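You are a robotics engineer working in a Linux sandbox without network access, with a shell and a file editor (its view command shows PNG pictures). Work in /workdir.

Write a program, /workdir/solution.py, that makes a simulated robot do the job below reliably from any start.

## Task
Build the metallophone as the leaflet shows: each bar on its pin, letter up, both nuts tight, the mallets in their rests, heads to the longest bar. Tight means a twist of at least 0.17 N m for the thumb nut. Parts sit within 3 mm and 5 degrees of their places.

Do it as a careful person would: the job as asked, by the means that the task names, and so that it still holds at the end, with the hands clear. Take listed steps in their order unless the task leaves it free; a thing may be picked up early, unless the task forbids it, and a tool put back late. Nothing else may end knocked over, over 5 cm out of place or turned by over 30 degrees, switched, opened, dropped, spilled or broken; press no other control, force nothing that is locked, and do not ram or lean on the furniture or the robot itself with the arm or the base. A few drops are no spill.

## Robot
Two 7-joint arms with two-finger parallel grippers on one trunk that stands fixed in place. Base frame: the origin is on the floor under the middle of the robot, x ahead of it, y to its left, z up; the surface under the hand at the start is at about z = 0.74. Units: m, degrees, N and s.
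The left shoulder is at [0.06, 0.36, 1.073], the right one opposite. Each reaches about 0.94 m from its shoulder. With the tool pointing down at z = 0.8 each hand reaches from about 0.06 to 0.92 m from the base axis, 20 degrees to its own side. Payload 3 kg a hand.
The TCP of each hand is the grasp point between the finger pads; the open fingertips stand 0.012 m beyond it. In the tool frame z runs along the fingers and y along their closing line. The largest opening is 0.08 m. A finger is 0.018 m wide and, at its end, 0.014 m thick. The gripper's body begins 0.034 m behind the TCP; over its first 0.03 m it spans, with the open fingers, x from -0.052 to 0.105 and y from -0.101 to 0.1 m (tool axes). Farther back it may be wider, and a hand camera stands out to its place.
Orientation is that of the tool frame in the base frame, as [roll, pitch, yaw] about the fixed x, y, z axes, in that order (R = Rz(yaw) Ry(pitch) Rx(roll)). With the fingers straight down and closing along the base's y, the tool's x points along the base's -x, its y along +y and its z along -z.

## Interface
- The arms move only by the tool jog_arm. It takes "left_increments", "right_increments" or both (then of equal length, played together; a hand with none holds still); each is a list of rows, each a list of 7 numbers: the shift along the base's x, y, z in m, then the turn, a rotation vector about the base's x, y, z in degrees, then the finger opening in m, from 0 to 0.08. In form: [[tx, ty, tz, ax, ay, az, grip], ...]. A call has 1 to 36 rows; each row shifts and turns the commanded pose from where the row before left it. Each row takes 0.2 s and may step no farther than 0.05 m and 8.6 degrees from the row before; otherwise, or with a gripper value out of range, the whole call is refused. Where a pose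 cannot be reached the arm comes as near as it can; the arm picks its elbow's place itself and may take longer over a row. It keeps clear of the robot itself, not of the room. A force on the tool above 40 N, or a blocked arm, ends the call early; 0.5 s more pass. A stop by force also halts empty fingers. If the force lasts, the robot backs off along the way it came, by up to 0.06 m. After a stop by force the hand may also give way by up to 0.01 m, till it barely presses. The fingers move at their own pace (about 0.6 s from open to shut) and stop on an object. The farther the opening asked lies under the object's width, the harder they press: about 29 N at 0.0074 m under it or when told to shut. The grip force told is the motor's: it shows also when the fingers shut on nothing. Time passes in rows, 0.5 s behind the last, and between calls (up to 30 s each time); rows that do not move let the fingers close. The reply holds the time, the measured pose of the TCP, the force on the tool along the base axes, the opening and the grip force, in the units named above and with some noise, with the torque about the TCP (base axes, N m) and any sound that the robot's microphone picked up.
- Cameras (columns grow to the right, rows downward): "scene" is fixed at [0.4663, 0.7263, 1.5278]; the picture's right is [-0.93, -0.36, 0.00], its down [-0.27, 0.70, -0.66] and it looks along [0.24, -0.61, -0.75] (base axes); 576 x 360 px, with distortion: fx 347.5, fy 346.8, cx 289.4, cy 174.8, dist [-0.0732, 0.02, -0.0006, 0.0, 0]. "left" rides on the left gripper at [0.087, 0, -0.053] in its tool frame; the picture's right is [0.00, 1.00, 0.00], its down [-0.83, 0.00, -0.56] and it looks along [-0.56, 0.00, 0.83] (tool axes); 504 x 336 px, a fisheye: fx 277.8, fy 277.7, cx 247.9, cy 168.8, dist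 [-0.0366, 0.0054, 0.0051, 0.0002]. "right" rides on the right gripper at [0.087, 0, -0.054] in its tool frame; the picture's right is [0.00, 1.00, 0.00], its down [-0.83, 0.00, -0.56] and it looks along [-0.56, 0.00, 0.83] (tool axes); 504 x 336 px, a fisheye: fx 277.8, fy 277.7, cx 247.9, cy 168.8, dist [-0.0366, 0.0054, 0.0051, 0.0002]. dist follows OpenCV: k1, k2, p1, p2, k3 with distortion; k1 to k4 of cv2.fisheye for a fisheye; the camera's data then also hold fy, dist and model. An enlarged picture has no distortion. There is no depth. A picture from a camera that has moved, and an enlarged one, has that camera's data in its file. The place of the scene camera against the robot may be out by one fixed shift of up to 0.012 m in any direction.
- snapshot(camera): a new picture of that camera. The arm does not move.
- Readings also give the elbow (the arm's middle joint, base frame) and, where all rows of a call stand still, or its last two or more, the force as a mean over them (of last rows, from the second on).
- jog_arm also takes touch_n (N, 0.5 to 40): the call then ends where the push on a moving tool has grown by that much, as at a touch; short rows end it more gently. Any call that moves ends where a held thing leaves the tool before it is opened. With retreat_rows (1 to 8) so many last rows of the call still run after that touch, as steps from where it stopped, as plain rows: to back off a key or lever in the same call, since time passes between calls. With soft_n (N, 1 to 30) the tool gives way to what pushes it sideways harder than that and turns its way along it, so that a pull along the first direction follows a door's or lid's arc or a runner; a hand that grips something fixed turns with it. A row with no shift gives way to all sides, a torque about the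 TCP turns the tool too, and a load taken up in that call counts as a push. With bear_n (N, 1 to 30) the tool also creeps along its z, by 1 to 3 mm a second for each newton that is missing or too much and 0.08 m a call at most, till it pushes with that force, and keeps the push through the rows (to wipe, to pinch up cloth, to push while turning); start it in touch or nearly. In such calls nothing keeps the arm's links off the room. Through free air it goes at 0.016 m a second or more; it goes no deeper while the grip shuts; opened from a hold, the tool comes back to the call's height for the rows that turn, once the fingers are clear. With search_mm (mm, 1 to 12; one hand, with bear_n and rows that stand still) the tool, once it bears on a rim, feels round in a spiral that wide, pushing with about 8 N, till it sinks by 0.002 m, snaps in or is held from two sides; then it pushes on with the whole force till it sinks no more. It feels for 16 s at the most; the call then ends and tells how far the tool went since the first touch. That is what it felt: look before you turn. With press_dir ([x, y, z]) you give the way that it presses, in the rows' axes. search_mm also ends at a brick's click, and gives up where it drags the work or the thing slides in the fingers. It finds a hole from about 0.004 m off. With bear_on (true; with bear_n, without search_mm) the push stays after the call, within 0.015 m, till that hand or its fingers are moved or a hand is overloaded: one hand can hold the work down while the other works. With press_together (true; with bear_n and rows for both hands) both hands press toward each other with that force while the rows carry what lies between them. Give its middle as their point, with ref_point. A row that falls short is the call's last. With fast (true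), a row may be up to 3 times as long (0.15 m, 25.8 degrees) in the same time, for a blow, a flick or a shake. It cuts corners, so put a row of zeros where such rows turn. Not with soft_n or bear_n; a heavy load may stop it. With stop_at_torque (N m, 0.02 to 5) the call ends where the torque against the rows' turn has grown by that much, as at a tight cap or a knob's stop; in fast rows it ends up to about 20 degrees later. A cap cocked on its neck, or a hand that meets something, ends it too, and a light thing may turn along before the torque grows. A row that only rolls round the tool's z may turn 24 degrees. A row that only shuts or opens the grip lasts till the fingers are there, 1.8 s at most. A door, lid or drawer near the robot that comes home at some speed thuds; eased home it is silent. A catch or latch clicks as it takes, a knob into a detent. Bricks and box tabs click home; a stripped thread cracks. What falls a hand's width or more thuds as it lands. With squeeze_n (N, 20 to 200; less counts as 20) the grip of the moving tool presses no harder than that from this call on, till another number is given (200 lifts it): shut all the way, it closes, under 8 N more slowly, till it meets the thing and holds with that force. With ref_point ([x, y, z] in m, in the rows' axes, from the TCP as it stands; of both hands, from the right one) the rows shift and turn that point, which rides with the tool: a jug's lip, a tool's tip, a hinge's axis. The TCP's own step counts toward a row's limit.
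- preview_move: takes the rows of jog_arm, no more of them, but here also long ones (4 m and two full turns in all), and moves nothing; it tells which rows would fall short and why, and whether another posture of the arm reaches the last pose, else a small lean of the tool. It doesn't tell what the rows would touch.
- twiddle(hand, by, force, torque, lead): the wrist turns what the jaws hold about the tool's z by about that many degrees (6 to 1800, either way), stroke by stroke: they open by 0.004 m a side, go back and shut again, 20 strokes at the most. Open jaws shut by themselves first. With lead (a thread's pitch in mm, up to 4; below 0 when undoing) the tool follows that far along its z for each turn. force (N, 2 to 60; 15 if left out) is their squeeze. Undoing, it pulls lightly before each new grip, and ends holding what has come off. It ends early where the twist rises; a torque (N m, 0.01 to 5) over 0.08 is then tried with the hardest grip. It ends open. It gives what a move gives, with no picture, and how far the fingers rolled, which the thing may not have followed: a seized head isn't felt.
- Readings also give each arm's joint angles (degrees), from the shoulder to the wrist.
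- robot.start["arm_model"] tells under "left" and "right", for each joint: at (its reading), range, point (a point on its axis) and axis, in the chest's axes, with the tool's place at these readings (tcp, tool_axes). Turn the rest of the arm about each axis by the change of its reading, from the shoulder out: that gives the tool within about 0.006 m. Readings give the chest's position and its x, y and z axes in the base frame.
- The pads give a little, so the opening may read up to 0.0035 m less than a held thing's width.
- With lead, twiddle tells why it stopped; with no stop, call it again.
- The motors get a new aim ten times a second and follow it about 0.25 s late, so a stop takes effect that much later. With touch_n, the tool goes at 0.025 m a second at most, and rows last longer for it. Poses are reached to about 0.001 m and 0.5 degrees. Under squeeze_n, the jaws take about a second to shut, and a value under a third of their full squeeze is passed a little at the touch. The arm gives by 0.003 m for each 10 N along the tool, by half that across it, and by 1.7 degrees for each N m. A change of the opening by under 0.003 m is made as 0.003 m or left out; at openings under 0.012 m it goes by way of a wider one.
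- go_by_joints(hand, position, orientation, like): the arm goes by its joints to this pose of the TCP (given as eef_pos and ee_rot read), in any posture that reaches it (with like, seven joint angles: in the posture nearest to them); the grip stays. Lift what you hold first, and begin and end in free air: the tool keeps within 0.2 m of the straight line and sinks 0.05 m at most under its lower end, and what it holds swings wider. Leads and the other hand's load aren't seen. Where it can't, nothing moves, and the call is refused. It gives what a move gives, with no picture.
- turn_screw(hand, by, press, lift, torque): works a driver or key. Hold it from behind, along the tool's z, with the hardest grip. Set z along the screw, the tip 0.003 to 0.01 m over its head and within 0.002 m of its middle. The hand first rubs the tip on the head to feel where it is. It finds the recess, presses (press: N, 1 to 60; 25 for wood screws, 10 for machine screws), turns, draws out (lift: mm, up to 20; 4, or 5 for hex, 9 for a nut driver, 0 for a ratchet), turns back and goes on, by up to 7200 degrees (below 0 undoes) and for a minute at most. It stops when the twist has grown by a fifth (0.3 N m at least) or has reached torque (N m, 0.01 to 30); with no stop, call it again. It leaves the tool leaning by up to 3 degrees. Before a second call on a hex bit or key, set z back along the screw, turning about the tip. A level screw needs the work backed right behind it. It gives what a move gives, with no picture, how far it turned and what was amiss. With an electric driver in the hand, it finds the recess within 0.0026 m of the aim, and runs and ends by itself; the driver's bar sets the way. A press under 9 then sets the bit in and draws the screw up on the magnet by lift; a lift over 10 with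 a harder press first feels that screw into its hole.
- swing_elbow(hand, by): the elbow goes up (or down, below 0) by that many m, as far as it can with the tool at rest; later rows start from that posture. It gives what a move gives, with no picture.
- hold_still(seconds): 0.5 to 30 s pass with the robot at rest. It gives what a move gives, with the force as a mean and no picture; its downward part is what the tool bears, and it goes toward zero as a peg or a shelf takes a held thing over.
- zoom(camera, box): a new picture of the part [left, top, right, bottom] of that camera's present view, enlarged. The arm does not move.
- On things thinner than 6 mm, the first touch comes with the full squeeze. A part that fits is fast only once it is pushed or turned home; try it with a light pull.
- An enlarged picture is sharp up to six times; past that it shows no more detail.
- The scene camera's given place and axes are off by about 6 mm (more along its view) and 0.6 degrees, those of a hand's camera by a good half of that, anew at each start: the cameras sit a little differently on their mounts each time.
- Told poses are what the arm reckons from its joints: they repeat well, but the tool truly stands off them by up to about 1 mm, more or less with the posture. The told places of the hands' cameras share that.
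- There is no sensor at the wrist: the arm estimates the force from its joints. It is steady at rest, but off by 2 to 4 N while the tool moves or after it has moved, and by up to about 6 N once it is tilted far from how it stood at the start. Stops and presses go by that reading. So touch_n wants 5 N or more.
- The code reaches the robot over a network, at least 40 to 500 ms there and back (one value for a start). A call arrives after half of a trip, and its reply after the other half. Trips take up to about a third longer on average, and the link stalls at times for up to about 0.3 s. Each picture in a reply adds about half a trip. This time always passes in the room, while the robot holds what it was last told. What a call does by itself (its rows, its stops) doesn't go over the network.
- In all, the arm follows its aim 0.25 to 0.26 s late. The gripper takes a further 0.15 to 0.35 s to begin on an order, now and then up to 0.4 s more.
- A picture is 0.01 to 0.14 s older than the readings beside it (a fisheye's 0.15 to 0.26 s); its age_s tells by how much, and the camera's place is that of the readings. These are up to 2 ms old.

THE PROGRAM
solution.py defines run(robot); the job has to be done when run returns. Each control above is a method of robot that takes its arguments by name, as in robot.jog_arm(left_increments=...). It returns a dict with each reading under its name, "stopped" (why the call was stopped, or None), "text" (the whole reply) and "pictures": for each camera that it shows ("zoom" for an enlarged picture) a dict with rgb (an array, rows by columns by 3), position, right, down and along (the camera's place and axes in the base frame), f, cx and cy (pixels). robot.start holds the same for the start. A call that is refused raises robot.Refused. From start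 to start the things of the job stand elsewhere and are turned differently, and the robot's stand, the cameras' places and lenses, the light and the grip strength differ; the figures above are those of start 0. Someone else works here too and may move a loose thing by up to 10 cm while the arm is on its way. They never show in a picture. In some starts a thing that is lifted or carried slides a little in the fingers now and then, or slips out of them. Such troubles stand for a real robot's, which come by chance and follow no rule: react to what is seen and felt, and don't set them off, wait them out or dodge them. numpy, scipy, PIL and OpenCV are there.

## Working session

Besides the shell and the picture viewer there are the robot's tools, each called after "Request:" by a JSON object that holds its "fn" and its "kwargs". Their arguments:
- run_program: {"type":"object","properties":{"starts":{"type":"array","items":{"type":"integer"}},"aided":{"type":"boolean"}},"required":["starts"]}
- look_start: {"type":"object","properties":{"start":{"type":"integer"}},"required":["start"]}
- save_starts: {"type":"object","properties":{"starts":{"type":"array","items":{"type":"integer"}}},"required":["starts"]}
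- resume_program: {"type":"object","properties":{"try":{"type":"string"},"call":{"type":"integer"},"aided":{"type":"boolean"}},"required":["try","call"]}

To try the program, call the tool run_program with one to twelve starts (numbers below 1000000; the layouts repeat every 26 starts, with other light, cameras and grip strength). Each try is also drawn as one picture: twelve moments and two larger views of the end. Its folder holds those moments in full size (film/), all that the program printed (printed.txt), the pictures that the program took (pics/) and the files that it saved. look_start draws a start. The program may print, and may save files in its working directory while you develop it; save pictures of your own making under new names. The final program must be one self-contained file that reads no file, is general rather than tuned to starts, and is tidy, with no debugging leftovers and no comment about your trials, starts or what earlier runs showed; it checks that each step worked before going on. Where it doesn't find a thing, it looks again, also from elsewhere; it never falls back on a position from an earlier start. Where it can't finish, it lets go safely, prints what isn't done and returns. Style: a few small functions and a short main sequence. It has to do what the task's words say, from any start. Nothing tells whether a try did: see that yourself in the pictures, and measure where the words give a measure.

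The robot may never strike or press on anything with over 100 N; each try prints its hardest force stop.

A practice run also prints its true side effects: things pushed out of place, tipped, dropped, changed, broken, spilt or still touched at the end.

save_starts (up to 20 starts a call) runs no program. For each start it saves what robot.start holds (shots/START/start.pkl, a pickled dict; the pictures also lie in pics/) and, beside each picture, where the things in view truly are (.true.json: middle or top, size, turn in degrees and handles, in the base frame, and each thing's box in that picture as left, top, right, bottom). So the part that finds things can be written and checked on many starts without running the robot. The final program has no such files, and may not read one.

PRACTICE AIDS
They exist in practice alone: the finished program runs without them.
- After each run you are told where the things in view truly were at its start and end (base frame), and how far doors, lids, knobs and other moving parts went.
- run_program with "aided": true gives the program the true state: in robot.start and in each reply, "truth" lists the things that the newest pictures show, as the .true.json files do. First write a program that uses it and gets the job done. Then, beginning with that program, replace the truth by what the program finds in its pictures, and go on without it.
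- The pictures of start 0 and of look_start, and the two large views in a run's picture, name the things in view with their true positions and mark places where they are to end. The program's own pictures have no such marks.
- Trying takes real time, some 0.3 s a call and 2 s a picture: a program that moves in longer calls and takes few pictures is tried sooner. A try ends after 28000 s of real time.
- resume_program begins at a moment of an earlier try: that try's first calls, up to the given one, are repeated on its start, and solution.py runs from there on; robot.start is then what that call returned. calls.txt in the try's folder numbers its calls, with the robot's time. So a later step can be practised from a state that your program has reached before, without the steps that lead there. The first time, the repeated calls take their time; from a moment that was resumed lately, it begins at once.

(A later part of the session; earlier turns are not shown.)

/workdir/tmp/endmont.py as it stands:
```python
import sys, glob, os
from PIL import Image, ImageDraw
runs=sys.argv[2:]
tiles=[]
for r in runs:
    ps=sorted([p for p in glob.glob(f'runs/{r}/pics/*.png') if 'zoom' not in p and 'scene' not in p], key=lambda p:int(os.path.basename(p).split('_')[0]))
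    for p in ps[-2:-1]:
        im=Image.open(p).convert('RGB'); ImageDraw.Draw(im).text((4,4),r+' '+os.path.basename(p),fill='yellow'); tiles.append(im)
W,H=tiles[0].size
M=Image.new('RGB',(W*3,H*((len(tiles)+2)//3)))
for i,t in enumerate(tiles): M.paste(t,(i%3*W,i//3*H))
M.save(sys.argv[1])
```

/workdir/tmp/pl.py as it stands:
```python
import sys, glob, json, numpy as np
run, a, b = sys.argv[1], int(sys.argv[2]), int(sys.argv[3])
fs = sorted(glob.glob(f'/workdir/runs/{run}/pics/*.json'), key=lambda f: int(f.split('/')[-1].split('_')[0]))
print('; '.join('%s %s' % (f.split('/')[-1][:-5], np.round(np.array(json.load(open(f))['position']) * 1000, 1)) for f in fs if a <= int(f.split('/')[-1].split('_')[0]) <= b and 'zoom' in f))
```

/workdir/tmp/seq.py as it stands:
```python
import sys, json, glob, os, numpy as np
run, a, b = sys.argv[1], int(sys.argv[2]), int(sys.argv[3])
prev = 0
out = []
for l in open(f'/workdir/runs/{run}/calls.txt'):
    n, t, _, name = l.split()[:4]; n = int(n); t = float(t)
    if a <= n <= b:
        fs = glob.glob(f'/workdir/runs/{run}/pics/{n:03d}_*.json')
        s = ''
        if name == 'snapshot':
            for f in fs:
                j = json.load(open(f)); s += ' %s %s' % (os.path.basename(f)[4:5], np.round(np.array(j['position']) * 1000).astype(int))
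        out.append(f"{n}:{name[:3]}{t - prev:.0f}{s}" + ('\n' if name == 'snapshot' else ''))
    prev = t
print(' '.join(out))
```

Request:
{"fn": "run_program", "kwargs": {"starts": [140,141,142,143,144,145,146,147,148,149,150,151]}}

```text
start 140: the program ran to its end; ended at 1911 s after 805 calls; force stops 0; side effects: none; picture: runs/078_start140/film.png
truly, at the start (base frame, m): metallophone frame middle [0.804, 0.085, 0.784], turned -90.0 degrees; pin rail middle [0.765, 0.438, 0.77], turned 0.0 degrees; keeper strip middle [0.757, -0.268, 0.759], turned 1.0 degrees; red tone bar middle [0.848, -0.156, 0.757], turned -89.0 degrees; orange tone bar middle [0.673, 0.385, 0.757], turned -90.0 degrees; yellow tone bar middle [0.858, 0.327, 0.757], turned -90.0 degrees; green tone bar middle [0.664, -0.216, 0.757], turned -89.0 degrees; teal tone bar middle [0.858, 0.385, 0.757], turned -90.0 degrees; blue tone bar middle [0.663, -0.158, 0.757], turned -89.0 degrees; purple tone bar middle [0.673, 0.327, 0.757], turned -90.0 degrees; white tone bar middle [0.849, -0.214, 0.757], turned -89.0 degrees; mallet middle [0.765, 0.483, 0.758], turned 180.0 degrees; mallet middle [0.757, -0.314, 0.758], turned -179.0 degrees; thumb nut middle [0.613, 0.492, 0.751], turned 93.0 degrees; thumb nut middle [0.606, -0.323, 0.751], turned 101.0 degrees; keeper tray middle [0.756, -0.233, 0.749], turned -89.0 degrees
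truly, at the end (base frame, m): metallophone frame middle [0.679, 0.086, 0.784], turned -90.0 degrees; pin rail middle [0.751, 0.086, 0.79], turned -90.0 degrees; keeper strip middle [0.751, 0.086, 0.812], turned 90.0 degrees; red tone bar middle [0.71, 0.218, 0.791], turned -90.0 degrees; orange tone bar middle [0.713, 0.181, 0.791], turned -90.0 degrees; yellow tone bar middle [0.715, 0.142, 0.791], turned -90.0 degrees; green tone bar middle [0.716, 0.104, 0.791], turned -90.0 degrees; teal tone bar middle [0.718, 0.067, 0.791], turned -90.0 degrees; blue tone bar middle [0.721, 0.029, 0.791], turned -91.0 degrees; purple tone bar middle [0.723, -0.009, 0.791], turned -90.0 degrees; white tone bar middle [0.724, -0.047, 0.791], turned -90.0 degrees; mallet middle [0.615, 0.085, 0.768], turned -89.0 degrees; mallet middle [0.585, 0.085, 0.768], turned -90.0 degrees; thumb nut middle [0.75, 0.256, 0.823], turned 66.0 degrees; thumb nut middle [0.752, -0.084, 0.823], turned 71.0 degrees; pin rail tray middle [0.765, 0.403, 0.749], turned -90.0 degrees
Trying the green bar again: it isn't in the fingers.
Trying the purple bar again: it isn't in the fingers.
Trying the thumb nut again: it isn't in the fingers.
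The metallophone is built.

start 141: the program ran to its end; ended at 1840 s after 683 calls; force stops 0; side effects: none; picture: runs/078_start141/film.png
truly, at the start (base frame, m): metallophone frame middle [0.753, 0.127, 0.784], turned -96.0 degrees; pin rail middle [0.765, 0.488, 0.77], turned 0.0 degrees; keeper strip middle [0.763, -0.227, 0.759], turned 0.0 degrees; red tone bar middle [0.855, -0.116, 0.757], turned -90.0 degrees; orange tone bar middle [0.673, 0.435, 0.757], turned -90.0 degrees; yellow tone bar middle [0.858, 0.377, 0.757], turned -90.0 degrees; green tone bar middle [0.67, -0.174, 0.757], turned -90.0 degrees; teal tone bar middle [0.858, 0.435, 0.757], turned -90.0 degrees; blue tone bar middle [0.67, -0.116, 0.757], turned -90.0 degrees; purple tone bar middle [0.673, 0.377, 0.757], turned -90.0 degrees; white tone bar middle [0.855, -0.174, 0.757], turned -90.0 degrees; mallet middle [0.765, 0.533, 0.758], turned 180.0 degrees; mallet middle [0.763, -0.272, 0.758], turned 180.0 degrees; thumb nut middle [0.61, 0.545, 0.751], turned -87.0 degrees; thumb nut middle [0.606, -0.269, 0.751], turned 180.0 degrees; keeper tray middle [0.763, -0.192, 0.749], turned -90.0 degrees
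truly, at the end (base frame, m): metallophone frame middle [0.679, 0.13, 0.784], turned -90.0 degrees; pin rail middle [0.751, 0.131, 0.79], turned -90.0 degrees; keeper strip middle [0.751, 0.13, 0.812], turned 90.0 degrees; red tone bar middle [0.709, 0.264, 0.791], turned -90.0 degrees; orange tone bar middle [0.711, 0.226, 0.791], turned -90.0 degrees; yellow tone bar middle [0.714, 0.188, 0.791], turned -90.0 degrees; green tone bar middle [0.715, 0.15, 0.791], turned -90.0 degrees; teal tone bar middle [0.717, 0.112, 0.791], turned -90.0 degrees; blue tone bar middle [0.719, 0.075, 0.791], turned -90.0 degrees; purple tone bar middle [0.721, 0.036, 0.791], turned -90.0 degrees; white tone bar middle [0.722, -0.001, 0.791], turned -90.0 degrees; mallet middle [0.614, 0.13, 0.768], turned -90.0 degrees; mallet middle [0.585, 0.131, 0.768], turned -90.0 degrees; thumb nut middle [0.751, 0.301, 0.823], turned -112.0 degrees; thumb nut middle [0.751, -0.039, 0.823], turned 145.0 degrees; pin rail tray middle [0.765, 0.453, 0.749], turned -90.0 degrees
The metallophone is built.

start 142: the program ran to its end; ended at 1631 s after 727 calls; force stops 0; side effects: none; picture: runs/078_start142/film.png
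truly, at the start (base frame, m): metallophone frame middle [0.78, 0.125, 0.784], turned -92.0 degrees; pin rail middle [0.765, 0.488, 0.77], turned 0.0 degrees; keeper strip middle [0.775, -0.239, 0.759], turned 1.0 degrees; red tone bar middle [0.865, -0.126, 0.757], turned -89.0 degrees; orange tone bar middle [0.673, 0.435, 0.757], turned -90.0 degrees; yellow tone bar middle [0.858, 0.377, 0.757], turned -90.0 degrees; green tone bar middle [0.681, -0.187, 0.757], turned -89.0 degrees; teal tone bar middle [0.858, 0.435, 0.757], turned -90.0 degrees; blue tone bar middle [0.68, -0.129, 0.757], turned -89.0 degrees; purple tone bar middle [0.673, 0.377, 0.757], turned -90.0 degrees; white tone bar middle [0.866, -0.184, 0.757], turned -89.0 degrees; mallet middle [0.765, 0.533, 0.758], turned 180.0 degrees; mallet middle [0.775, -0.284, 0.758], turned -179.0 degrees; thumb nut middle [0.586, 0.532, 0.752], turned 166.0 degrees; thumb nut middle [0.618, -0.284, 0.751], turned -179.0 degrees; keeper tray middle [0.774, -0.204, 0.749], turned -89.0 degrees
truly, at the end (base frame, m): metallophone frame middle [0.678, 0.124, 0.784], turned -90.0 degrees; pin rail middle [0.75, 0.123, 0.79], turned -90.0 degrees; keeper strip middle [0.75, 0.123, 0.812], turned 90.0 degrees; red tone bar middle [0.71, 0.256, 0.791], turned -90.0 degrees; orange tone bar middle [0.712, 0.218, 0.791], turned -90.0 degrees; yellow tone bar middle [0.714, 0.18, 0.791], turned -91.0 degrees; green tone bar middle [0.715, 0.143, 0.791], turned -90.0 degrees; teal tone bar middle [0.717, 0.104, 0.791], turned -91.0 degrees; blue tone bar middle [0.718, 0.067, 0.791], turned -91.0 degrees; purple tone bar middle [0.72, 0.028, 0.791], turned -91.0 degrees; white tone bar middle [0.72, -0.01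, 0.791], turned -90.0 degrees; mallet middle [0.614, 0.124, 0.768], turned -90.0 degrees; mallet middle [0.585, 0.125, 0.768], turned -90.0 degrees; thumb nut middle [0.751, 0.293, 0.823], turned 128.0 degrees; thumb nut middle [0.749, -0.047, 0.823], turned 151.0 degrees; pin rail tray middle [0.765, 0.453, 0.749], turned -90.0 degrees
Trying the thumb nut again: it isn't where it was.
The metallophone is built.

start 143: the program ran to its end; ended at 1538 s after 648 calls; force stops 0; side effects: none; picture: runs/078_start143/film.png
truly, at the start (base frame, m): metallophone frame middle [0.753, -0.023, 0.784], turned -87.0 degrees; pin rail middle [0.851, 0.326, 0.77], turned -1.0 degrees; keeper strip middle [0.771, -0.38, 0.759], turned -1.0 degrees; red tone bar middle [0.865, -0.271, 0.757], turned -91.0 degrees; orange tone bar middle [0.673, 0.285, 0.757], turned -90.0 degrees; yellow tone bar middle [0.858, 0.227, 0.757], turned -90.0 degrees; green tone bar middle [0.679, -0.326, 0.757], turned -91.0 degrees; teal tone bar middle [0.858, 0.285, 0.757], turned -90.0 degrees; blue tone bar middle [0.68, -0.268, 0.757], turned -91.0 degrees; purple tone bar middle [0.673, 0.227, 0.757], turned -90.0 degrees; white tone bar middle [0.864, -0.329, 0.757], turned -91.0 degrees; mallet middle [0.765, 0.383, 0.758], turned 180.0 degrees; mallet middle [0.77, -0.426, 0.758], turned 179.0 degrees; thumb nut middle [0.605, 0.339, 0.751], turned 98.0 degrees; thumb nut middle [0.613, -0.421, 0.751], turned 179.0 degrees; keeper tray middle [0.771, -0.345, 0.749], turned -91.0 degrees
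truly, at the end (base frame, m): metallophone frame middle [0.679, -0.021, 0.784], turned -89.0 degrees; pin rail middle [0.751, -0.021, 0.79], turned -89.0 degrees; keeper strip middle [0.752, -0.021, 0.812], turned 91.0 degrees; red tone bar middle [0.709, 0.111, 0.791], turned -90.0 degrees; orange tone bar middle [0.711, 0.074, 0.791], turned -90.0 degrees; yellow tone bar middle [0.714, 0.037, 0.791], turned -90.0 degrees; green tone bar middle [0.715, -0.002, 0.791], turned -89.0 degrees; teal tone bar middle [0.718, -0.039, 0.791], turned -90.0 degrees; blue tone bar middle [0.72, -0.078, 0.791], turned -90.0 degrees; purple tone bar middle [0.721, -0.115, 0.791], turned -90.0 degrees; white tone bar middle [0.723, -0.154, 0.791], turned -89.0 degrees; mallet middle [0.616, -0.022, 0.768], turned -89.0 degrees; mallet middle [0.586, -0.023, 0.768], turned -89.0 degrees; thumb nut middle [0.75, 0.149, 0.823], turned 70.0 degrees; thumb nut middle [0.753, -0.191, 0.823], turned 148.0 degrees; keeper tray middle [0.771, -0.346, 0.749], turned -91.0 degrees
The metallophone is built.

start 144: the program ran to its end; ended at 1645 s after 705 calls; force stops 0; side effects: none; picture: runs/078_start144/film.png
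truly, at the start (base frame, m): metallophone frame middle [0.781, 0.071, 0.784], turned -91.0 degrees; pin rail middle [0.765, 0.438, 0.77], turned 0.0 degrees; keeper strip middle [0.749, -0.284, 0.759], turned -1.0 degrees; red tone bar middle [0.842, -0.173, 0.757], turned -91.0 degrees; orange tone bar middle [0.673, 0.385, 0.757], turned -90.0 degrees; yellow tone bar middle [0.858, 0.327, 0.757], turned -90.0 degrees; green tone bar middle [0.657, -0.23, 0.757], turned -91.0 degrees; teal tone bar middle [0.858, 0.385, 0.757], turned -90.0 degrees; blue tone bar middle [0.657, -0.172, 0.757], turned -91.0 degrees; purple tone bar middle [0.673, 0.327, 0.757], turned -90.0 degrees; white tone bar middle [0.842, -0.231, 0.757], turned -91.0 degrees; mallet middle [0.765, 0.483, 0.758], turned 180.0 degrees; mallet middle [0.748, -0.329, 0.758], turned 179.0 degrees; thumb nut middle [0.608, 0.481, 0.751], turned 180.0 degrees; thumb nut middle [0.591, -0.325, 0.751], turned 179.0 degrees; keeper tray middle [0.749, -0.249, 0.749], turned -91.0 degrees
truly, at the end (base frame, m): metallophone frame middle [0.68, 0.077, 0.784], turned -90.0 degrees; pin rail middle [0.752, 0.078, 0.79], turned -90.0 degrees; keeper strip middle [0.752, 0.078, 0.812], turned 90.0 degrees; red tone bar middle [0.71, 0.211, 0.791], turned -89.0 degrees; orange tone bar middle [0.713, 0.172, 0.791], turned -90.0 degrees; yellow tone bar middle [0.716, 0.135, 0.791], turned -90.0 degrees; green tone bar middle [0.717, 0.097, 0.791], turned -90.0 degrees; teal tone bar middle [0.718, 0.059, 0.791], turned -90.0 degrees; blue tone bar middle [0.72, 0.021, 0.791], turned -89.0 degrees; purple tone bar middle [0.722, -0.017, 0.791], turned -90.0 degrees; white tone bar middle [0.724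, -0.055, 0.791], turned -89.0 degrees; mallet middle [0.615, 0.076, 0.768], turned -90.0 degrees; mallet middle [0.585, 0.076, 0.768], turned -90.0 degrees; thumb nut middle [0.75, 0.247, 0.823], turned 156.0 degrees; thumb nut middle [0.753, -0.093, 0.823], turned 147.0 degrees; pin rail tray middle [0.765, 0.403, 0.749], turned -90.0 degrees
Trying the thumb nut again: it isn't where it was.
The metallophone is built.

start 145: the program ran to its end; ended at 1802 s after 742 calls; force stops 0; side effects: none; picture: runs/078_start145/film.png
truly, at the start (base frame, m): metallophone frame middle [0.757, 0.133, 0.784], turned -85.0 degrees; pin rail middle [0.765, 0.488, 0.77], turned 0.0 degrees; keeper strip middle [0.754, -0.23, 0.759], turned -4.0 degrees; red tone bar middle [0.853, -0.125, 0.757], turned -94.0 degrees; orange tone bar middle [0.673, 0.435, 0.757], turned -90.0 degrees; yellow tone bar middle [0.858, 0.377, 0.757], turned -90.0 degrees; green tone bar middle [0.665, -0.171, 0.757], turned -94.0 degrees; teal tone bar middle [0.858, 0.435, 0.757], turned -90.0 degrees; blue tone bar middle [0.668, -0.114, 0.757], turned -94.0 degrees; purple tone bar middle [0.673, 0.377, 0.757], turned -90.0 degrees; white tone bar middle [0.85, -0.183, 0.757], turned -94.0 degrees; mallet middle [0.765, 0.533, 0.758], turned 180.0 degrees; mallet middle [0.751, -0.276, 0.758], turned 176.0 degrees; thumb nut middle [0.608, 0.531, 0.751], turned 180.0 degrees; thumb nut middle [0.595, -0.263, 0.751], turned 176.0 degrees; keeper tray middle [0.756, -0.195, 0.749], turned -94.0 degrees
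truly, at the end (base frame, m): metallophone frame middle [0.679, 0.131, 0.784], turned -90.0 degrees; pin rail middle [0.752, 0.13, 0.79], turned -90.0 degrees; keeper strip middle [0.752, 0.131, 0.812], turned 90.0 degrees; red tone bar middle [0.711, 0.264, 0.791], turned -90.0 degrees; orange tone bar middle [0.713, 0.225, 0.791], turned -90.0 degrees; yellow tone bar middle [0.715, 0.188, 0.791], turned -90.0 degrees; green tone bar middle [0.716, 0.15, 0.791], turned -90.0 degrees; teal tone bar middle [0.718, 0.112, 0.791], turned -90.0 degrees; blue tone bar middle [0.72, 0.075, 0.791], turned -90.0 degrees; purple tone bar middle [0.722, 0.036, 0.791], turned -90.0 degrees; white tone bar middle [0.722, -0.002, 0.791], turned -90.0 degrees; mallet middle [0.615, 0.13, 0.768], turned -90.0 degrees; mallet middle [0.586, 0.131, 0.768], turned -90.0 degrees; thumb nut middle [0.751, 0.301, 0.823], turned 151.0 degrees; thumb nut middle [0.752, -0.039, 0.823], turned 146.0 degrees; pin rail tray middle [0.765, 0.453, 0.749], turned -90.0 degrees
Trying the blue bar again: it slipped out on the way.
The metallophone is built.

start 146: the program ran to its end; ended at 1062 s after 524 calls; force stops 0; side effects: none; picture: runs/078_start146/film.png
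truly, at the start (base frame, m): metallophone frame middle [0.743, 0.086, 0.784], turned 180.0 degrees; pin rail middle [0.765, 0.488, 0.77], turned 0.0 degrees; keeper strip middle [0.764, -0.22, 0.759], turned 1.0 degrees; red tone bar middle [0.854, -0.108, 0.757], turned -89.0 degrees; orange tone bar middle [0.673, 0.435, 0.757], turned -90.0 degrees; yellow tone bar middle [0.858, 0.377, 0.757], turned -90.0 degrees; green tone bar middle [0.67, -0.169, 0.757], turned -89.0 degrees; teal tone bar middle [0.858, 0.435, 0.757], turned -90.0 degrees; blue tone bar middle [0.669, -0.111, 0.757], turned -89.0 degrees; purple tone bar middle [0.673, 0.377, 0.757], turned -90.0 degrees; white tone bar middle [0.855, -0.166, 0.757], turned -89.0 degrees; mallet middle [0.765, 0.533, 0.758], turned 180.0 degrees; mallet middle [0.765, -0.266, 0.758], turned -179.0 degrees; thumb nut middle [0.574, 0.528, 0.753], turned 180.0 degrees; thumb nut middle [0.583, -0.118, 0.752], turned 52.0 degrees; keeper tray middle [0.763, -0.185, 0.749], turned -89.0 degrees
truly, at the end (base frame, m): metallophone frame middle [0.68, 0.135, 0.784], turned -90.0 degrees; pin rail middle [0.752, 0.134, 0.79], turned -90.0 degrees; keeper strip middle [0.752, 0.134, 0.812], turned 90.0 degrees; green tone bar middle [0.716, 0.153, 0.791], turned -90.0 degrees; teal tone bar middle [0.718, 0.115, 0.791], turned -90.0 degrees; blue tone bar middle [0.72, 0.077, 0.791], turned -90.0 degrees; purple tone bar middle [0.723, 0.039, 0.791], turned -90.0 degrees; white tone bar middle [0.723, 0.001, 0.791], turned -90.0 degrees; mallet middle [0.765, 0.533, 0.758], turned 180.0 degrees; mallet middle [0.765, -0.266, 0.758], turned -179.0 degrees; thumb nut middle [0.574, 0.528, 0.754], turned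 180.0 degrees; thumb nut middle [0.583, -0.118, 0.752], turned 52.0 degrees; pin rail tray middle [0.765, 0.452, 0.749], turned -90.0 degrees; teal t-shirt middle [0.973, 0.681, 0.788], its own corners (two of the hem, then the upper outer ends) [[0.981, 0.587, 0.747], [0.954, 0.692, 0.746], [1.102, 0.601, 0.756], [0.913, 0.612, 0.745]], the middle of its top edge [1.005, 0.792, 0.749], 12% lying open; orange polishing cloth middle [0.961, -0.435, 0.757], its own corners [[0.896, -0.373, 0.741], [0.871, -0.449, 0.746], [1.042, -0.456, 0.741], [1.006, -0.344, 0.741]], 26% lying open; t-shirt basket middle [0.995, 0.69, 0.782], turned 0.0 degrees
Trying the purple bar again: it slipped out on the way.
Not done: a thumb nut is stuck fast to its tray. Not in place: thumb nut, thumb nut, mallet, mallet.

start 147: the program ran to its end; ended at 1873 s after 841 calls; force stops 0; side effects: none; picture: runs/078_start147/film.png
truly, at the start (base frame, m): metallophone frame middle [0.771, 0.22, 0.784], turned 3.0 degrees; pin rail middle [0.765, 0.538, 0.77], turned 0.0 degrees; keeper strip middle [0.773, -0.178, 0.759], turned 0.0 degrees; red tone bar middle [0.867, -0.068, 0.757], turned -90.0 degrees; orange tone bar middle [0.673, 0.485, 0.757], turned -90.0 degrees; yellow tone bar middle [0.858, 0.427, 0.757], turned -90.0 degrees; green tone bar middle [0.681, -0.124, 0.757], turned -90.0 degrees; teal tone bar middle [0.858, 0.485, 0.757], turned -90.0 degrees; blue tone bar middle [0.681, -0.066, 0.757], turned -90.0 degrees; purple tone bar middle [0.673, 0.427, 0.757], turned -90.0 degrees; white tone bar middle [0.866, -0.126, 0.757], turned -90.0 degrees; mallet middle [0.765, 0.583, 0.758], turned 180.0 degrees; mallet middle [0.773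, -0.224, 0.758], turned 180.0 degrees; thumb nut middle [0.608, 0.581, 0.751], turned 180.0 degrees; thumb nut middle [0.616, -0.22, 0.751], turned 180.0 degrees; keeper tray middle [0.774, -0.143, 0.749], turned -90.0 degrees
truly, at the end (base frame, m): metallophone frame middle [0.679, 0.182, 0.784], turned -90.0 degrees; pin rail middle [0.752, 0.182, 0.79], turned -90.0 degrees; keeper strip middle [0.751, 0.183, 0.812], turned 90.0 degrees; red tone bar middle [0.71, 0.315, 0.791], turned -90.0 degrees; orange tone bar middle [0.713, 0.277, 0.791], turned -90.0 degrees; yellow tone bar middle [0.716, 0.239, 0.791], turned -90.0 degrees; green tone bar middle [0.717, 0.201, 0.791], turned -89.0 degrees; teal tone bar middle [0.718, 0.164, 0.791], turned -91.0 degrees; blue tone bar middle [0.72, 0.125, 0.791], turned -90.0 degrees; purple tone bar middle [0.722, 0.087, 0.791], turned -89.0 degrees; white tone bar middle [0.723, 0.049, 0.791], turned -90.0 degrees; mallet middle [0.615, 0.182, 0.768], turned -90.0 degrees; mallet middle [0.585, 0.182, 0.768], turned -90.0 degrees; thumb nut middle [0.752, 0.352, 0.823], turned 151.0 degrees; thumb nut middle [0.751, 0.012, 0.823], turned 150.0 degrees; pin rail tray middle [0.765, 0.503, 0.749], turned -90.0 degrees
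Trying the teal bar again: it slipped out on the way.
Trying the blue bar again: it slipped out on the way.
The metallophone is built.

start 148: the program ran to its end; ended at 1677 s after 697 calls; force stops 0; side effects: none; picture: runs/078_start148/film.png
truly, at the start (base frame, m): metallophone frame middle [0.794, 0.133, 0.784], turned -94.0 degrees; pin rail middle [0.765, 0.488, 0.77], turned 0.0 degrees; keeper strip middle [0.764, -0.224, 0.759], turned -1.0 degrees; red tone bar middle [0.858, -0.114, 0.757], turned -91.0 degrees; orange tone bar middle [0.672, 0.435, 0.757], turned -90.0 degrees; yellow tone bar middle [0.857, 0.377, 0.757], turned -90.0 degrees; green tone bar middle [0.672, -0.17, 0.757], turned -91.0 degrees; teal tone bar middle [0.857, 0.435, 0.757], turned -90.0 degrees; blue tone bar middle [0.673, -0.112, 0.757], turned -91.0 degrees; purple tone bar middle [0.672, 0.377, 0.757], turned -90.0 degrees; white tone bar middle [0.857, -0.172, 0.757], turned -91.0 degrees; mallet middle [0.765, 0.534, 0.758], turned 180.0 degrees; mallet middle [0.763, -0.27, 0.758], turned 179.0 degrees; thumb nut middle [0.608, 0.531, 0.751], turned -180.0 degrees; thumb nut middle [0.587, -0.274, 0.751], turned 113.0 degrees; keeper tray middle [0.765, -0.189, 0.749], turned -91.0 degrees
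truly, at the end (base frame, m): metallophone frame middle [0.68, 0.13, 0.784], turned -90.0 degrees; pin rail middle [0.752, 0.13, 0.79], turned -90.0 degrees; keeper strip middle [0.752, 0.131, 0.812], turned 90.0 degrees; red tone bar middle [0.71, 0.263, 0.791], turned -89.0 degrees; orange tone bar middle [0.713, 0.225, 0.791], turned -90.0 degrees; yellow tone bar middle [0.716, 0.187, 0.791], turned -90.0 degrees; green tone bar middle [0.717, 0.149, 0.791], turned -90.0 degrees; teal tone bar middle [0.719, 0.111, 0.791], turned -90.0 degrees; blue tone bar middle [0.721, 0.073, 0.791], turned -90.0 degrees; purple tone bar middle [0.722, 0.035, 0.791], turned -90.0 degrees; white tone bar middle [0.723, -0.003, 0.791], turned -90.0 degrees; mallet middle [0.616, 0.13, 0.768], turned -90.0 degrees; mallet middle [0.586, 0.129, 0.768], turned -89.0 degrees; thumb nut middle [0.751, 0.301, 0.823], turned 152.0 degrees; thumb nut middle [0.753, -0.039, 0.823], turned 79.0 degrees; pin rail tray middle [0.765, 0.453, 0.749], turned -90.0 degrees
The metallophone is built.

start 149: the program ran to its end; ended at 1694 s after 728 calls; force stops 0; side effects: none; picture: runs/078_start149/film.png
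truly, at the start (base frame, m): metallophone frame middle [0.736, 0.079, 0.784], turned -84.0 degrees; pin rail middle [0.765, 0.438, 0.77], turned 0.0 degrees; keeper strip middle [0.754, -0.286, 0.759], turned 1.0 degrees; red tone bar middle [0.845, -0.174, 0.757], turned -89.0 degrees; orange tone bar middle [0.672, 0.385, 0.757], turned -90.0 degrees; yellow tone bar middle [0.857, 0.327, 0.757], turned -90.0 degrees; green tone bar middle [0.661, -0.235, 0.757], turned -89.0 degrees; teal tone bar middle [0.857, 0.385, 0.757], turned -90.0 degrees; blue tone bar middle [0.659, -0.177, 0.757], turned -89.0 degrees; purple tone bar middle [0.672, 0.327, 0.757], turned -90.0 degrees; white tone bar middle [0.846, -0.232, 0.757], turned -89.0 degrees; mallet middle [0.765, 0.484, 0.758], turned 180.0 degrees; mallet middle [0.755, -0.332, 0.758], turned -179.0 degrees; thumb nut middle [0.608, 0.481, 0.751], turned -180.0 degrees; thumb nut middle [0.598, -0.332, 0.751], turned -179.0 degrees; pin rail tray middle [0.765, 0.403, 0.749], turned -90.0 degrees
truly, at the end (base frame, m): metallophone frame middle [0.679, 0.077, 0.784], turned -90.0 degrees; pin rail middle [0.752, 0.077, 0.79], turned -90.0 degrees; keeper strip middle [0.752, 0.078, 0.812], turned 90.0 degrees; red tone bar middle [0.71, 0.209, 0.791], turned -90.0 degrees; orange tone bar middle [0.712, 0.173, 0.791], turned -90.0 degrees; yellow tone bar middle [0.714, 0.134, 0.791], turned -90.0 degrees; green tone bar middle [0.716, 0.097, 0.791], turned -90.0 degrees; teal tone bar middle [0.719, 0.058, 0.791], turned -89.0 degrees; blue tone bar middle [0.721, 0.02, 0.791], turned -90.0 degrees; purple tone bar middle [0.723, -0.018, 0.791], turned -90.0 degrees; white tone bar middle [0.724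, -0.055, 0.791], turned -90.0 degrees; mallet middle [0.615, 0.078, 0.768], turned -89.0 degrees; mallet middle [0.585, 0.078, 0.768], turned -90.0 degrees; thumb nut middle [0.751, 0.248, 0.823], turned 151.0 degrees; thumb nut middle [0.752, -0.092, 0.823], turned 145.0 degrees; pin rail tray middle [0.765, 0.403, 0.749], turned -90.0 degrees
The metallophone is built.

start 150: the program ran to its end; ended at 1649 s after 702 calls; force stops 0; side effects: none; picture: runs/078_start150/film.png
truly, at the start (base frame, m): metallophone frame middle [0.804, 0.082, 0.784], turned -91.0 degrees; pin rail middle [0.765, 0.438, 0.77], turned 0.0 degrees; keeper strip middle [0.763, -0.274, 0.759], turned 2.0 degrees; red tone bar middle [0.852, -0.16, 0.757], turned -88.0 degrees; orange tone bar middle [0.673, 0.385, 0.757], turned -90.0 degrees; yellow tone bar middle [0.858, 0.327, 0.757], turned -90.0 degrees; green tone bar middle [0.669, -0.224, 0.757], turned -88.0 degrees; teal tone bar middle [0.858, 0.385, 0.757], turned -90.0 degrees; blue tone bar middle [0.667, -0.166, 0.757], turned -88.0 degrees; purple tone bar middle [0.673, 0.327, 0.757], turned -90.0 degrees; white tone bar middle [0.854, -0.218, 0.757], turned -88.0 degrees; mallet middle [0.765, 0.483, 0.758], turned 180.0 degrees; mallet middle [0.765, -0.319, 0.758], turned -178.0 degrees; thumb nut middle [0.608, 0.481, 0.751], turned 180.0 degrees; thumb nut middle [0.608, -0.322, 0.751], turned -178.0 degrees; keeper tray middle [0.762, -0.239, 0.749], turned -88.0 degrees
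truly, at the end (base frame, m): metallophone frame middle [0.681, 0.084, 0.784], turned -90.0 degrees; pin rail middle [0.754, 0.084, 0.79], turned -90.0 degrees; keeper strip middle [0.753, 0.084, 0.812], turned 90.0 degrees; red tone bar middle [0.711, 0.217, 0.791], turned -90.0 degrees; orange tone bar middle [0.713, 0.178, 0.791], turned -89.0 degrees; yellow tone bar middle [0.717, 0.141, 0.791], turned -90.0 degrees; green tone bar middle [0.718, 0.103, 0.791], turned -89.0 degrees; teal tone bar middle [0.719, 0.065, 0.791], turned -90.0 degrees; blue tone bar middle [0.722, 0.029, 0.791], turned -90.0 degrees; purple tone bar middle [0.724, -0.01, 0.791], turned -90.0 degrees; white tone bar middle [0.726, -0.049, 0.791], turned -89.0 degrees; mallet middle [0.617, 0.084, 0.768], turned -89.0 degrees; mallet middle [0.587, 0.083, 0.768], turned -89.0 degrees; thumb nut middle [0.752, 0.254, 0.823], turned 147.0 degrees; thumb nut middle [0.754, -0.086, 0.823], turned 153.0 degrees; pin rail tray middle [0.765, 0.403, 0.749], turned -90.0 degrees
The metallophone is built.

start 151: the program ran to its end; ended at 1738 s after 688 calls; force stops 0; side effects: none; picture: runs/078_start151/film.png
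truly, at the start (base frame, m): metallophone frame middle [0.805, 0.084, 0.784], turned -90.0 degrees; pin rail middle [0.765, 0.438, 0.77], turned 0.0 degrees; keeper strip middle [0.773, -0.272, 0.759], turned 2.0 degrees; red tone bar middle [0.861, -0.158, 0.757], turned -88.0 degrees; orange tone bar middle [0.673, 0.385, 0.757], turned -90.0 degrees; yellow tone bar middle [0.858, 0.327, 0.757], turned -90.0 degrees; green tone bar middle [0.678, -0.223, 0.757], turned -88.0 degrees; teal tone bar middle [0.858, 0.385, 0.757], turned -90.0 degrees; blue tone bar middle [0.676, -0.165, 0.757], turned -88.0 degrees; purple tone bar middle [0.673, 0.327, 0.757], turned -90.0 degrees; white tone bar middle [0.863, -0.216, 0.757], turned -88.0 degrees; mallet middle [0.765, 0.483, 0.758], turned 180.0 degrees; mallet middle [0.775, -0.318, 0.758], turned -178.0 degrees; thumb nut middle [0.608, 0.481, 0.751], turned 180.0 degrees; thumb nut middle [0.618, -0.322, 0.751], turned -178.0 degrees; keeper tray middle [0.771, -0.237, 0.749], turned -88.0 degrees
truly, at the end (base frame, m): metallophone frame middle [0.679, 0.086, 0.784], turned -90.0 degrees; pin rail middle [0.751, 0.086, 0.79], turned -90.0 degrees; keeper strip middle [0.75, 0.086, 0.812], turned 90.0 degrees; red tone bar middle [0.71, 0.219, 0.791], turned -90.0 degrees; orange tone bar middle [0.712, 0.182, 0.791], turned -90.0 degrees; yellow tone bar middle [0.715, 0.142, 0.791], turned -90.0 degrees; green tone bar middle [0.716, 0.104, 0.791], turned -90.0 degrees; teal tone bar middle [0.718, 0.067, 0.791], turned -90.0 degrees; blue tone bar middle [0.72, 0.03, 0.791], turned -89.0 degrees; purple tone bar middle [0.721, -0.009, 0.791], turned -90.0 degrees; white tone bar middle [0.722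, -0.047, 0.791], turned -90.0 degrees; mallet middle [0.614, 0.085, 0.768], turned -90.0 degrees; mallet middle [0.585, 0.085, 0.768], turned -90.0 degrees; thumb nut middle [0.75, 0.256, 0.823], turned 151.0 degrees; thumb nut middle [0.752, -0.084, 0.823], turned 149.0 degrees; pin rail tray middle [0.765, 0.403, 0.749], turned -90.0 degrees
The metallophone is built.
```

```bash
cd /workdir && python3 tmp/endmont.py tmp/m.png $(for s in $(seq 140 151); do echo 078_start$s; done); python3 tmp/seq.py 078_start140 195 260 | cut -c1-260; python3 tmp/pl.py 078_start140 225 700 | cut -c1-5000
```

```text
195:sna0
 196:zoo0 197:jog6 198:sna0 z [762 382 883]
 199:zoo0 200:jog3 201:jog2 202:jog1 203:jog2 204:jog2 205:jog3 206:jog1 207:sna0
 208:zoo0 209:jog4 210:sna0 l [799 180 886]
 211:zoo0 212:jog4 213:jog2 214:sna0 z [799 180 873]
 215:zoo0 216:jog2 217:jog2 218:jog1 219:jog2 220:sna0
 221:zoo0 222:jog11 223:jog7 224:jog1 225:sna0 z [799 179 940]
 226:zoo0 227:jog6 228:sna0 l [932 325 905]
 229:zoo0 230:jog4 231:jog2 232:jog1 233:jog2 234:jog2 235:jog1 236:jog2 237:sna0
 238:jog2 239:sna0
 240:jog2 241:sna0 l [788 141 903]
 242:jog14 243:jog7 244:sna0 l [789 142 890]
 245:zoo0 246:jog9 247:jog7 248:jog1 249:sna0 z [789 143 878]
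 250:zoo0 251:jog6 252:sna0
 253:zoo0 254:jog4 255:jog2 256:jog1 257:jog2 258:jog2 259:jog4 260:jog1
225_zoom [798.8 179.  940.1]; 229_zoom [932.  325.2 904.6]; 232_zoom [931.5 325.4 863.5]; 242_zoom [787.9 141.  902.8]; 245_zoom [788.9 142.4 889.9]; 249_zoom [788.9 142.6 878.4]; 256_zoom [801.5 142.2 940.3]; 261_zoom [ 739.9 -215.5  901. ]; 265_zoom [ 737.6 -213.4  863.6]; 282_zoom [ 554.1 -152.2  923.1]; 287_zoom [ 725.3 -216.2  905.7]; 291_zoom [ 725.2 -214.6  864.3]; 300_zoom [777.8 104.4 904.4]; 303_zoom [777.9 107.5 892.2]; 307_zoom [778.3 107.  879.9]; 314_zoom [748.4 -15.5 942.6]; 319_zoom [935.2 382.1 901.5]; 323_zoom [931.9 383.5 864.3]; 332_zoom [790.4  66.7 904.8]; 335_zoom [792.   67.3 891.6]; 339_zoom [791.2  66.6 892.2]; 344_zoom [792.1  65.9 877.8]; 350_zoom [804.7  65.8 941.7]; 355_zoom [ 749.8 -156.2  887.5]; 358_zoom [ 749.5 -155.5  845.7]; 368_zoom [806.3  29.1 886.7]; 371_zoom [806.3  29.  873.6]; 375_zoom [806.9  29.8 872.7]; 379_zoom [806.8  30.7 860. ]; 386_zoom [806.4  30.2 941.8]; 391_zoom [760.7 326.1 883.6]; 394_zoom [759.6 326.2 845.3]; 410_zoom [761.  327.  922.9]; 414_zoom [748.  326.8 887.4]; 417_zoom [747.4 326.8 845. ]; 427_zoom [797.7 -10.5 885.7]; 430_zoom [796.9  -9.3 872.3]; 434_zoom [796.3  -9.2 859.7]; 440_zoom [807.2 -10.5 940.6]; 445_zoom [ 925.2 -212.5  902.8]; 449_zoom [ 923.1 -211.2  864.6]; 458_zoom [795.9 -47.2 904. ]; 461_zoom [796.9 -45.7 890.8]; 465_zoom [797.3 -46.2 877.6]; 471_zoom [809.2 -45.7 941.2]; 476_zoom [625.7 219.7 939.5]; 479_zoom [627.8 181.3 939.6]; 482_zoom [629.2 143.1 940.2]; 485_zoom [630.  105.6 939. ]; 488_zoom [631.6  66.2 940.2]; 491_zoom [633.6  29.5 940.8]; 494_zoom [635.7  -9.1 940.8]; 499_zoom [ 500.5 -269.1  923.7]; 502_zoom [ 760.7 -265.3  923.8]; 506_zoom [ 670.5 -268.1  882.8]; 509_zoom [ 671.2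 -267.2  839.9]; 518_zoom [5.998e+02 1.000e-01 8.677e+02]; 527_zoom [ 5.994e+02 -4.000e-01  9.254e+02]; 530_zoom [ 599.5 -170.1  926.1]; 533_zoom [599.8 129.9 926.1]; 537_zoom [513.7 255.4 923.2]; 540_zoom [512.1 -84.5 923. ]; 544_zoom [599.2 171.8 898.9]; 547_zoom [600.4 170.1 858. ]; 556_zoom [751.1 173.2 932.9]; 559_zoom [751.4 171.1 892.9]; 563_zoom [752.5 171.7 893.5]; 571_zoom [751.7 172.  865.2]; 578_zoom [752.1 171.5 959.3]; 581_zoom [751.5 341.9 958.7]; 584_zoom [719.1  36.9 959.1]; 588_zoom [613.7 577.4 882.4]; 591_zoom [613.  577.  840.7]; 612_zoom [613.  577.6 922.5]; 616_zoom [527.  490.9 882.1]; 619_zoom [526.5 491.2 840.1]; 633_zoom [666.2 254.9 926.5]; 636_zoom [665.5 256.  912.2]; 640_zoom [664.7 256.4 895.4]; 647_zoom [838.8 255.8 969.7]; 674_zoom [689.4 316.4 973.2]; 680_zoom [ 606.4 -407.5  882.8]; 683_zoom [ 607.1 -408.2  841. ]; 696_zoom [ 752.  -170.6  921. ]; 699_zoom [ 751.3 -168.2  906.9]
```

View /workdir/tmp/m.png

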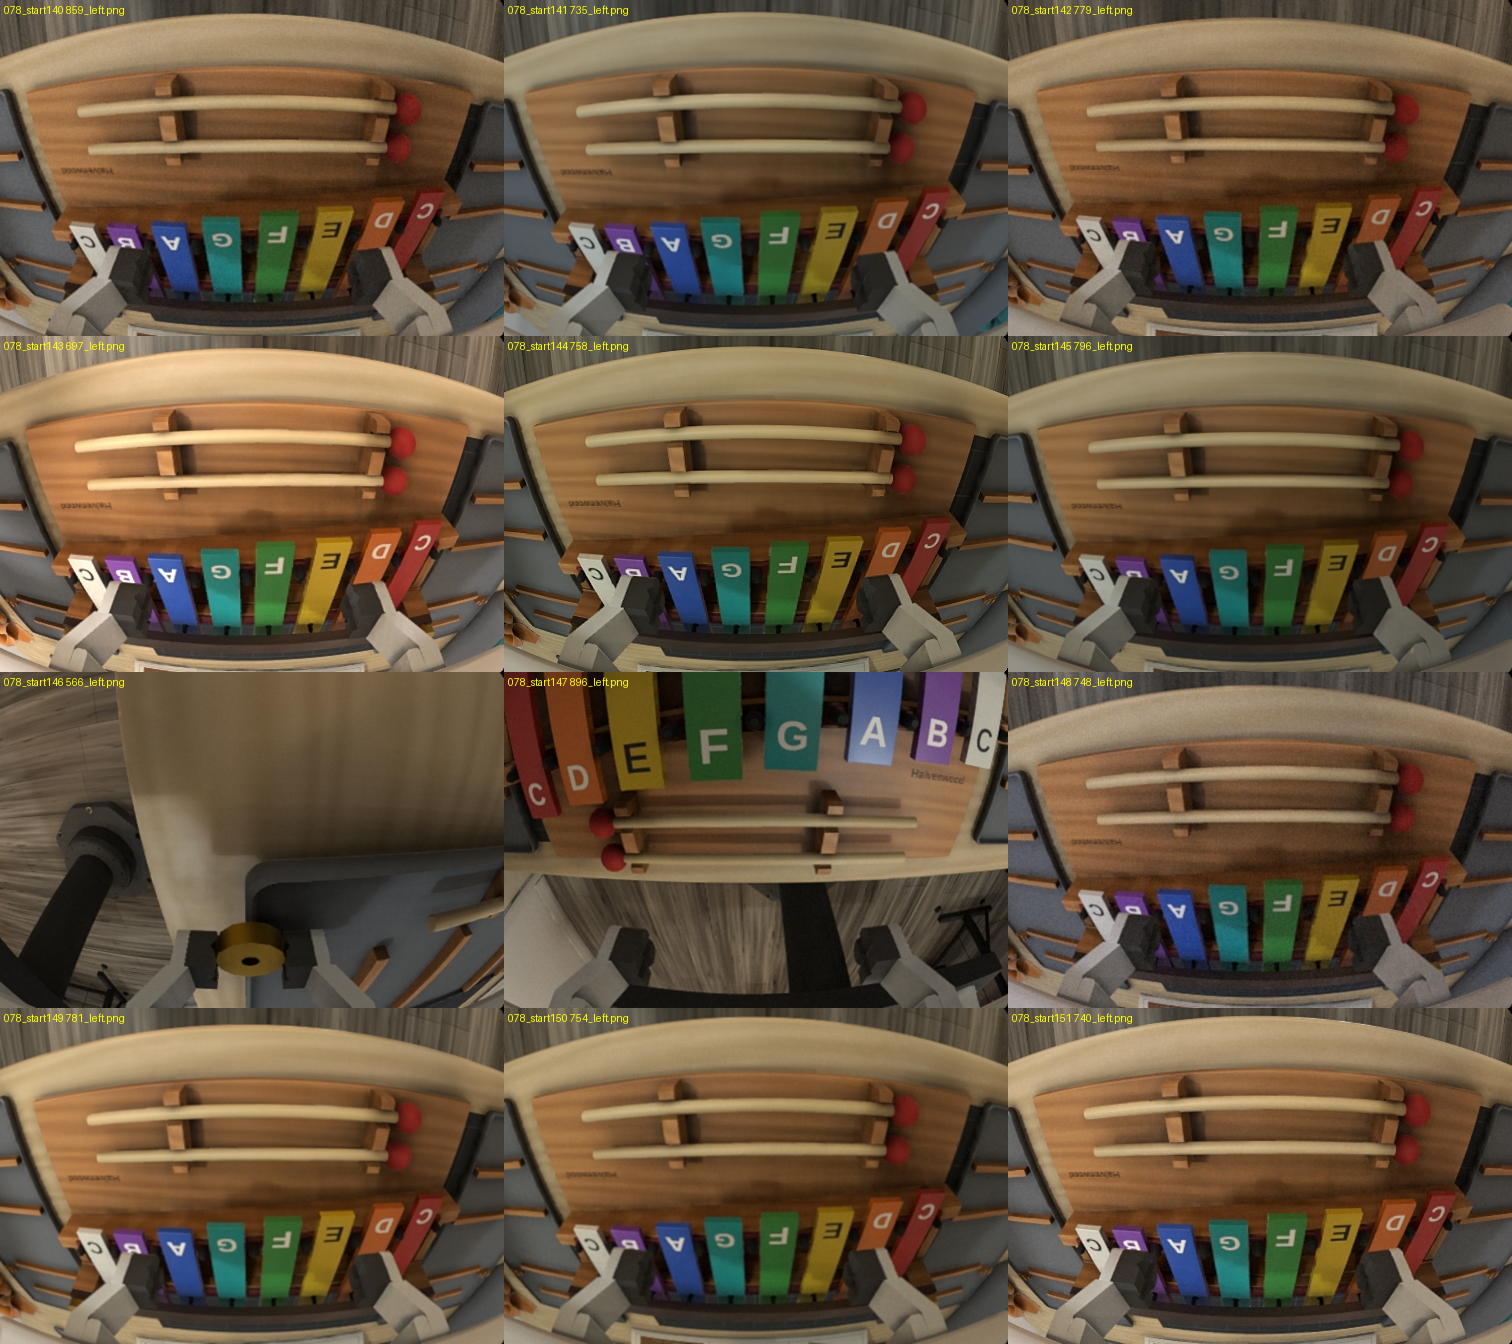

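```bash
cd /workdir && cmp solution.py tmp/final_078.py && echo same && python3 -m py_compile solution.py && echo compiles && wc -l solution.py && grep -nE "open\(|truth|pickle|imwrite|\.save\(" solution.py | head
```

```text
same
compiles
1471 solution.py
```

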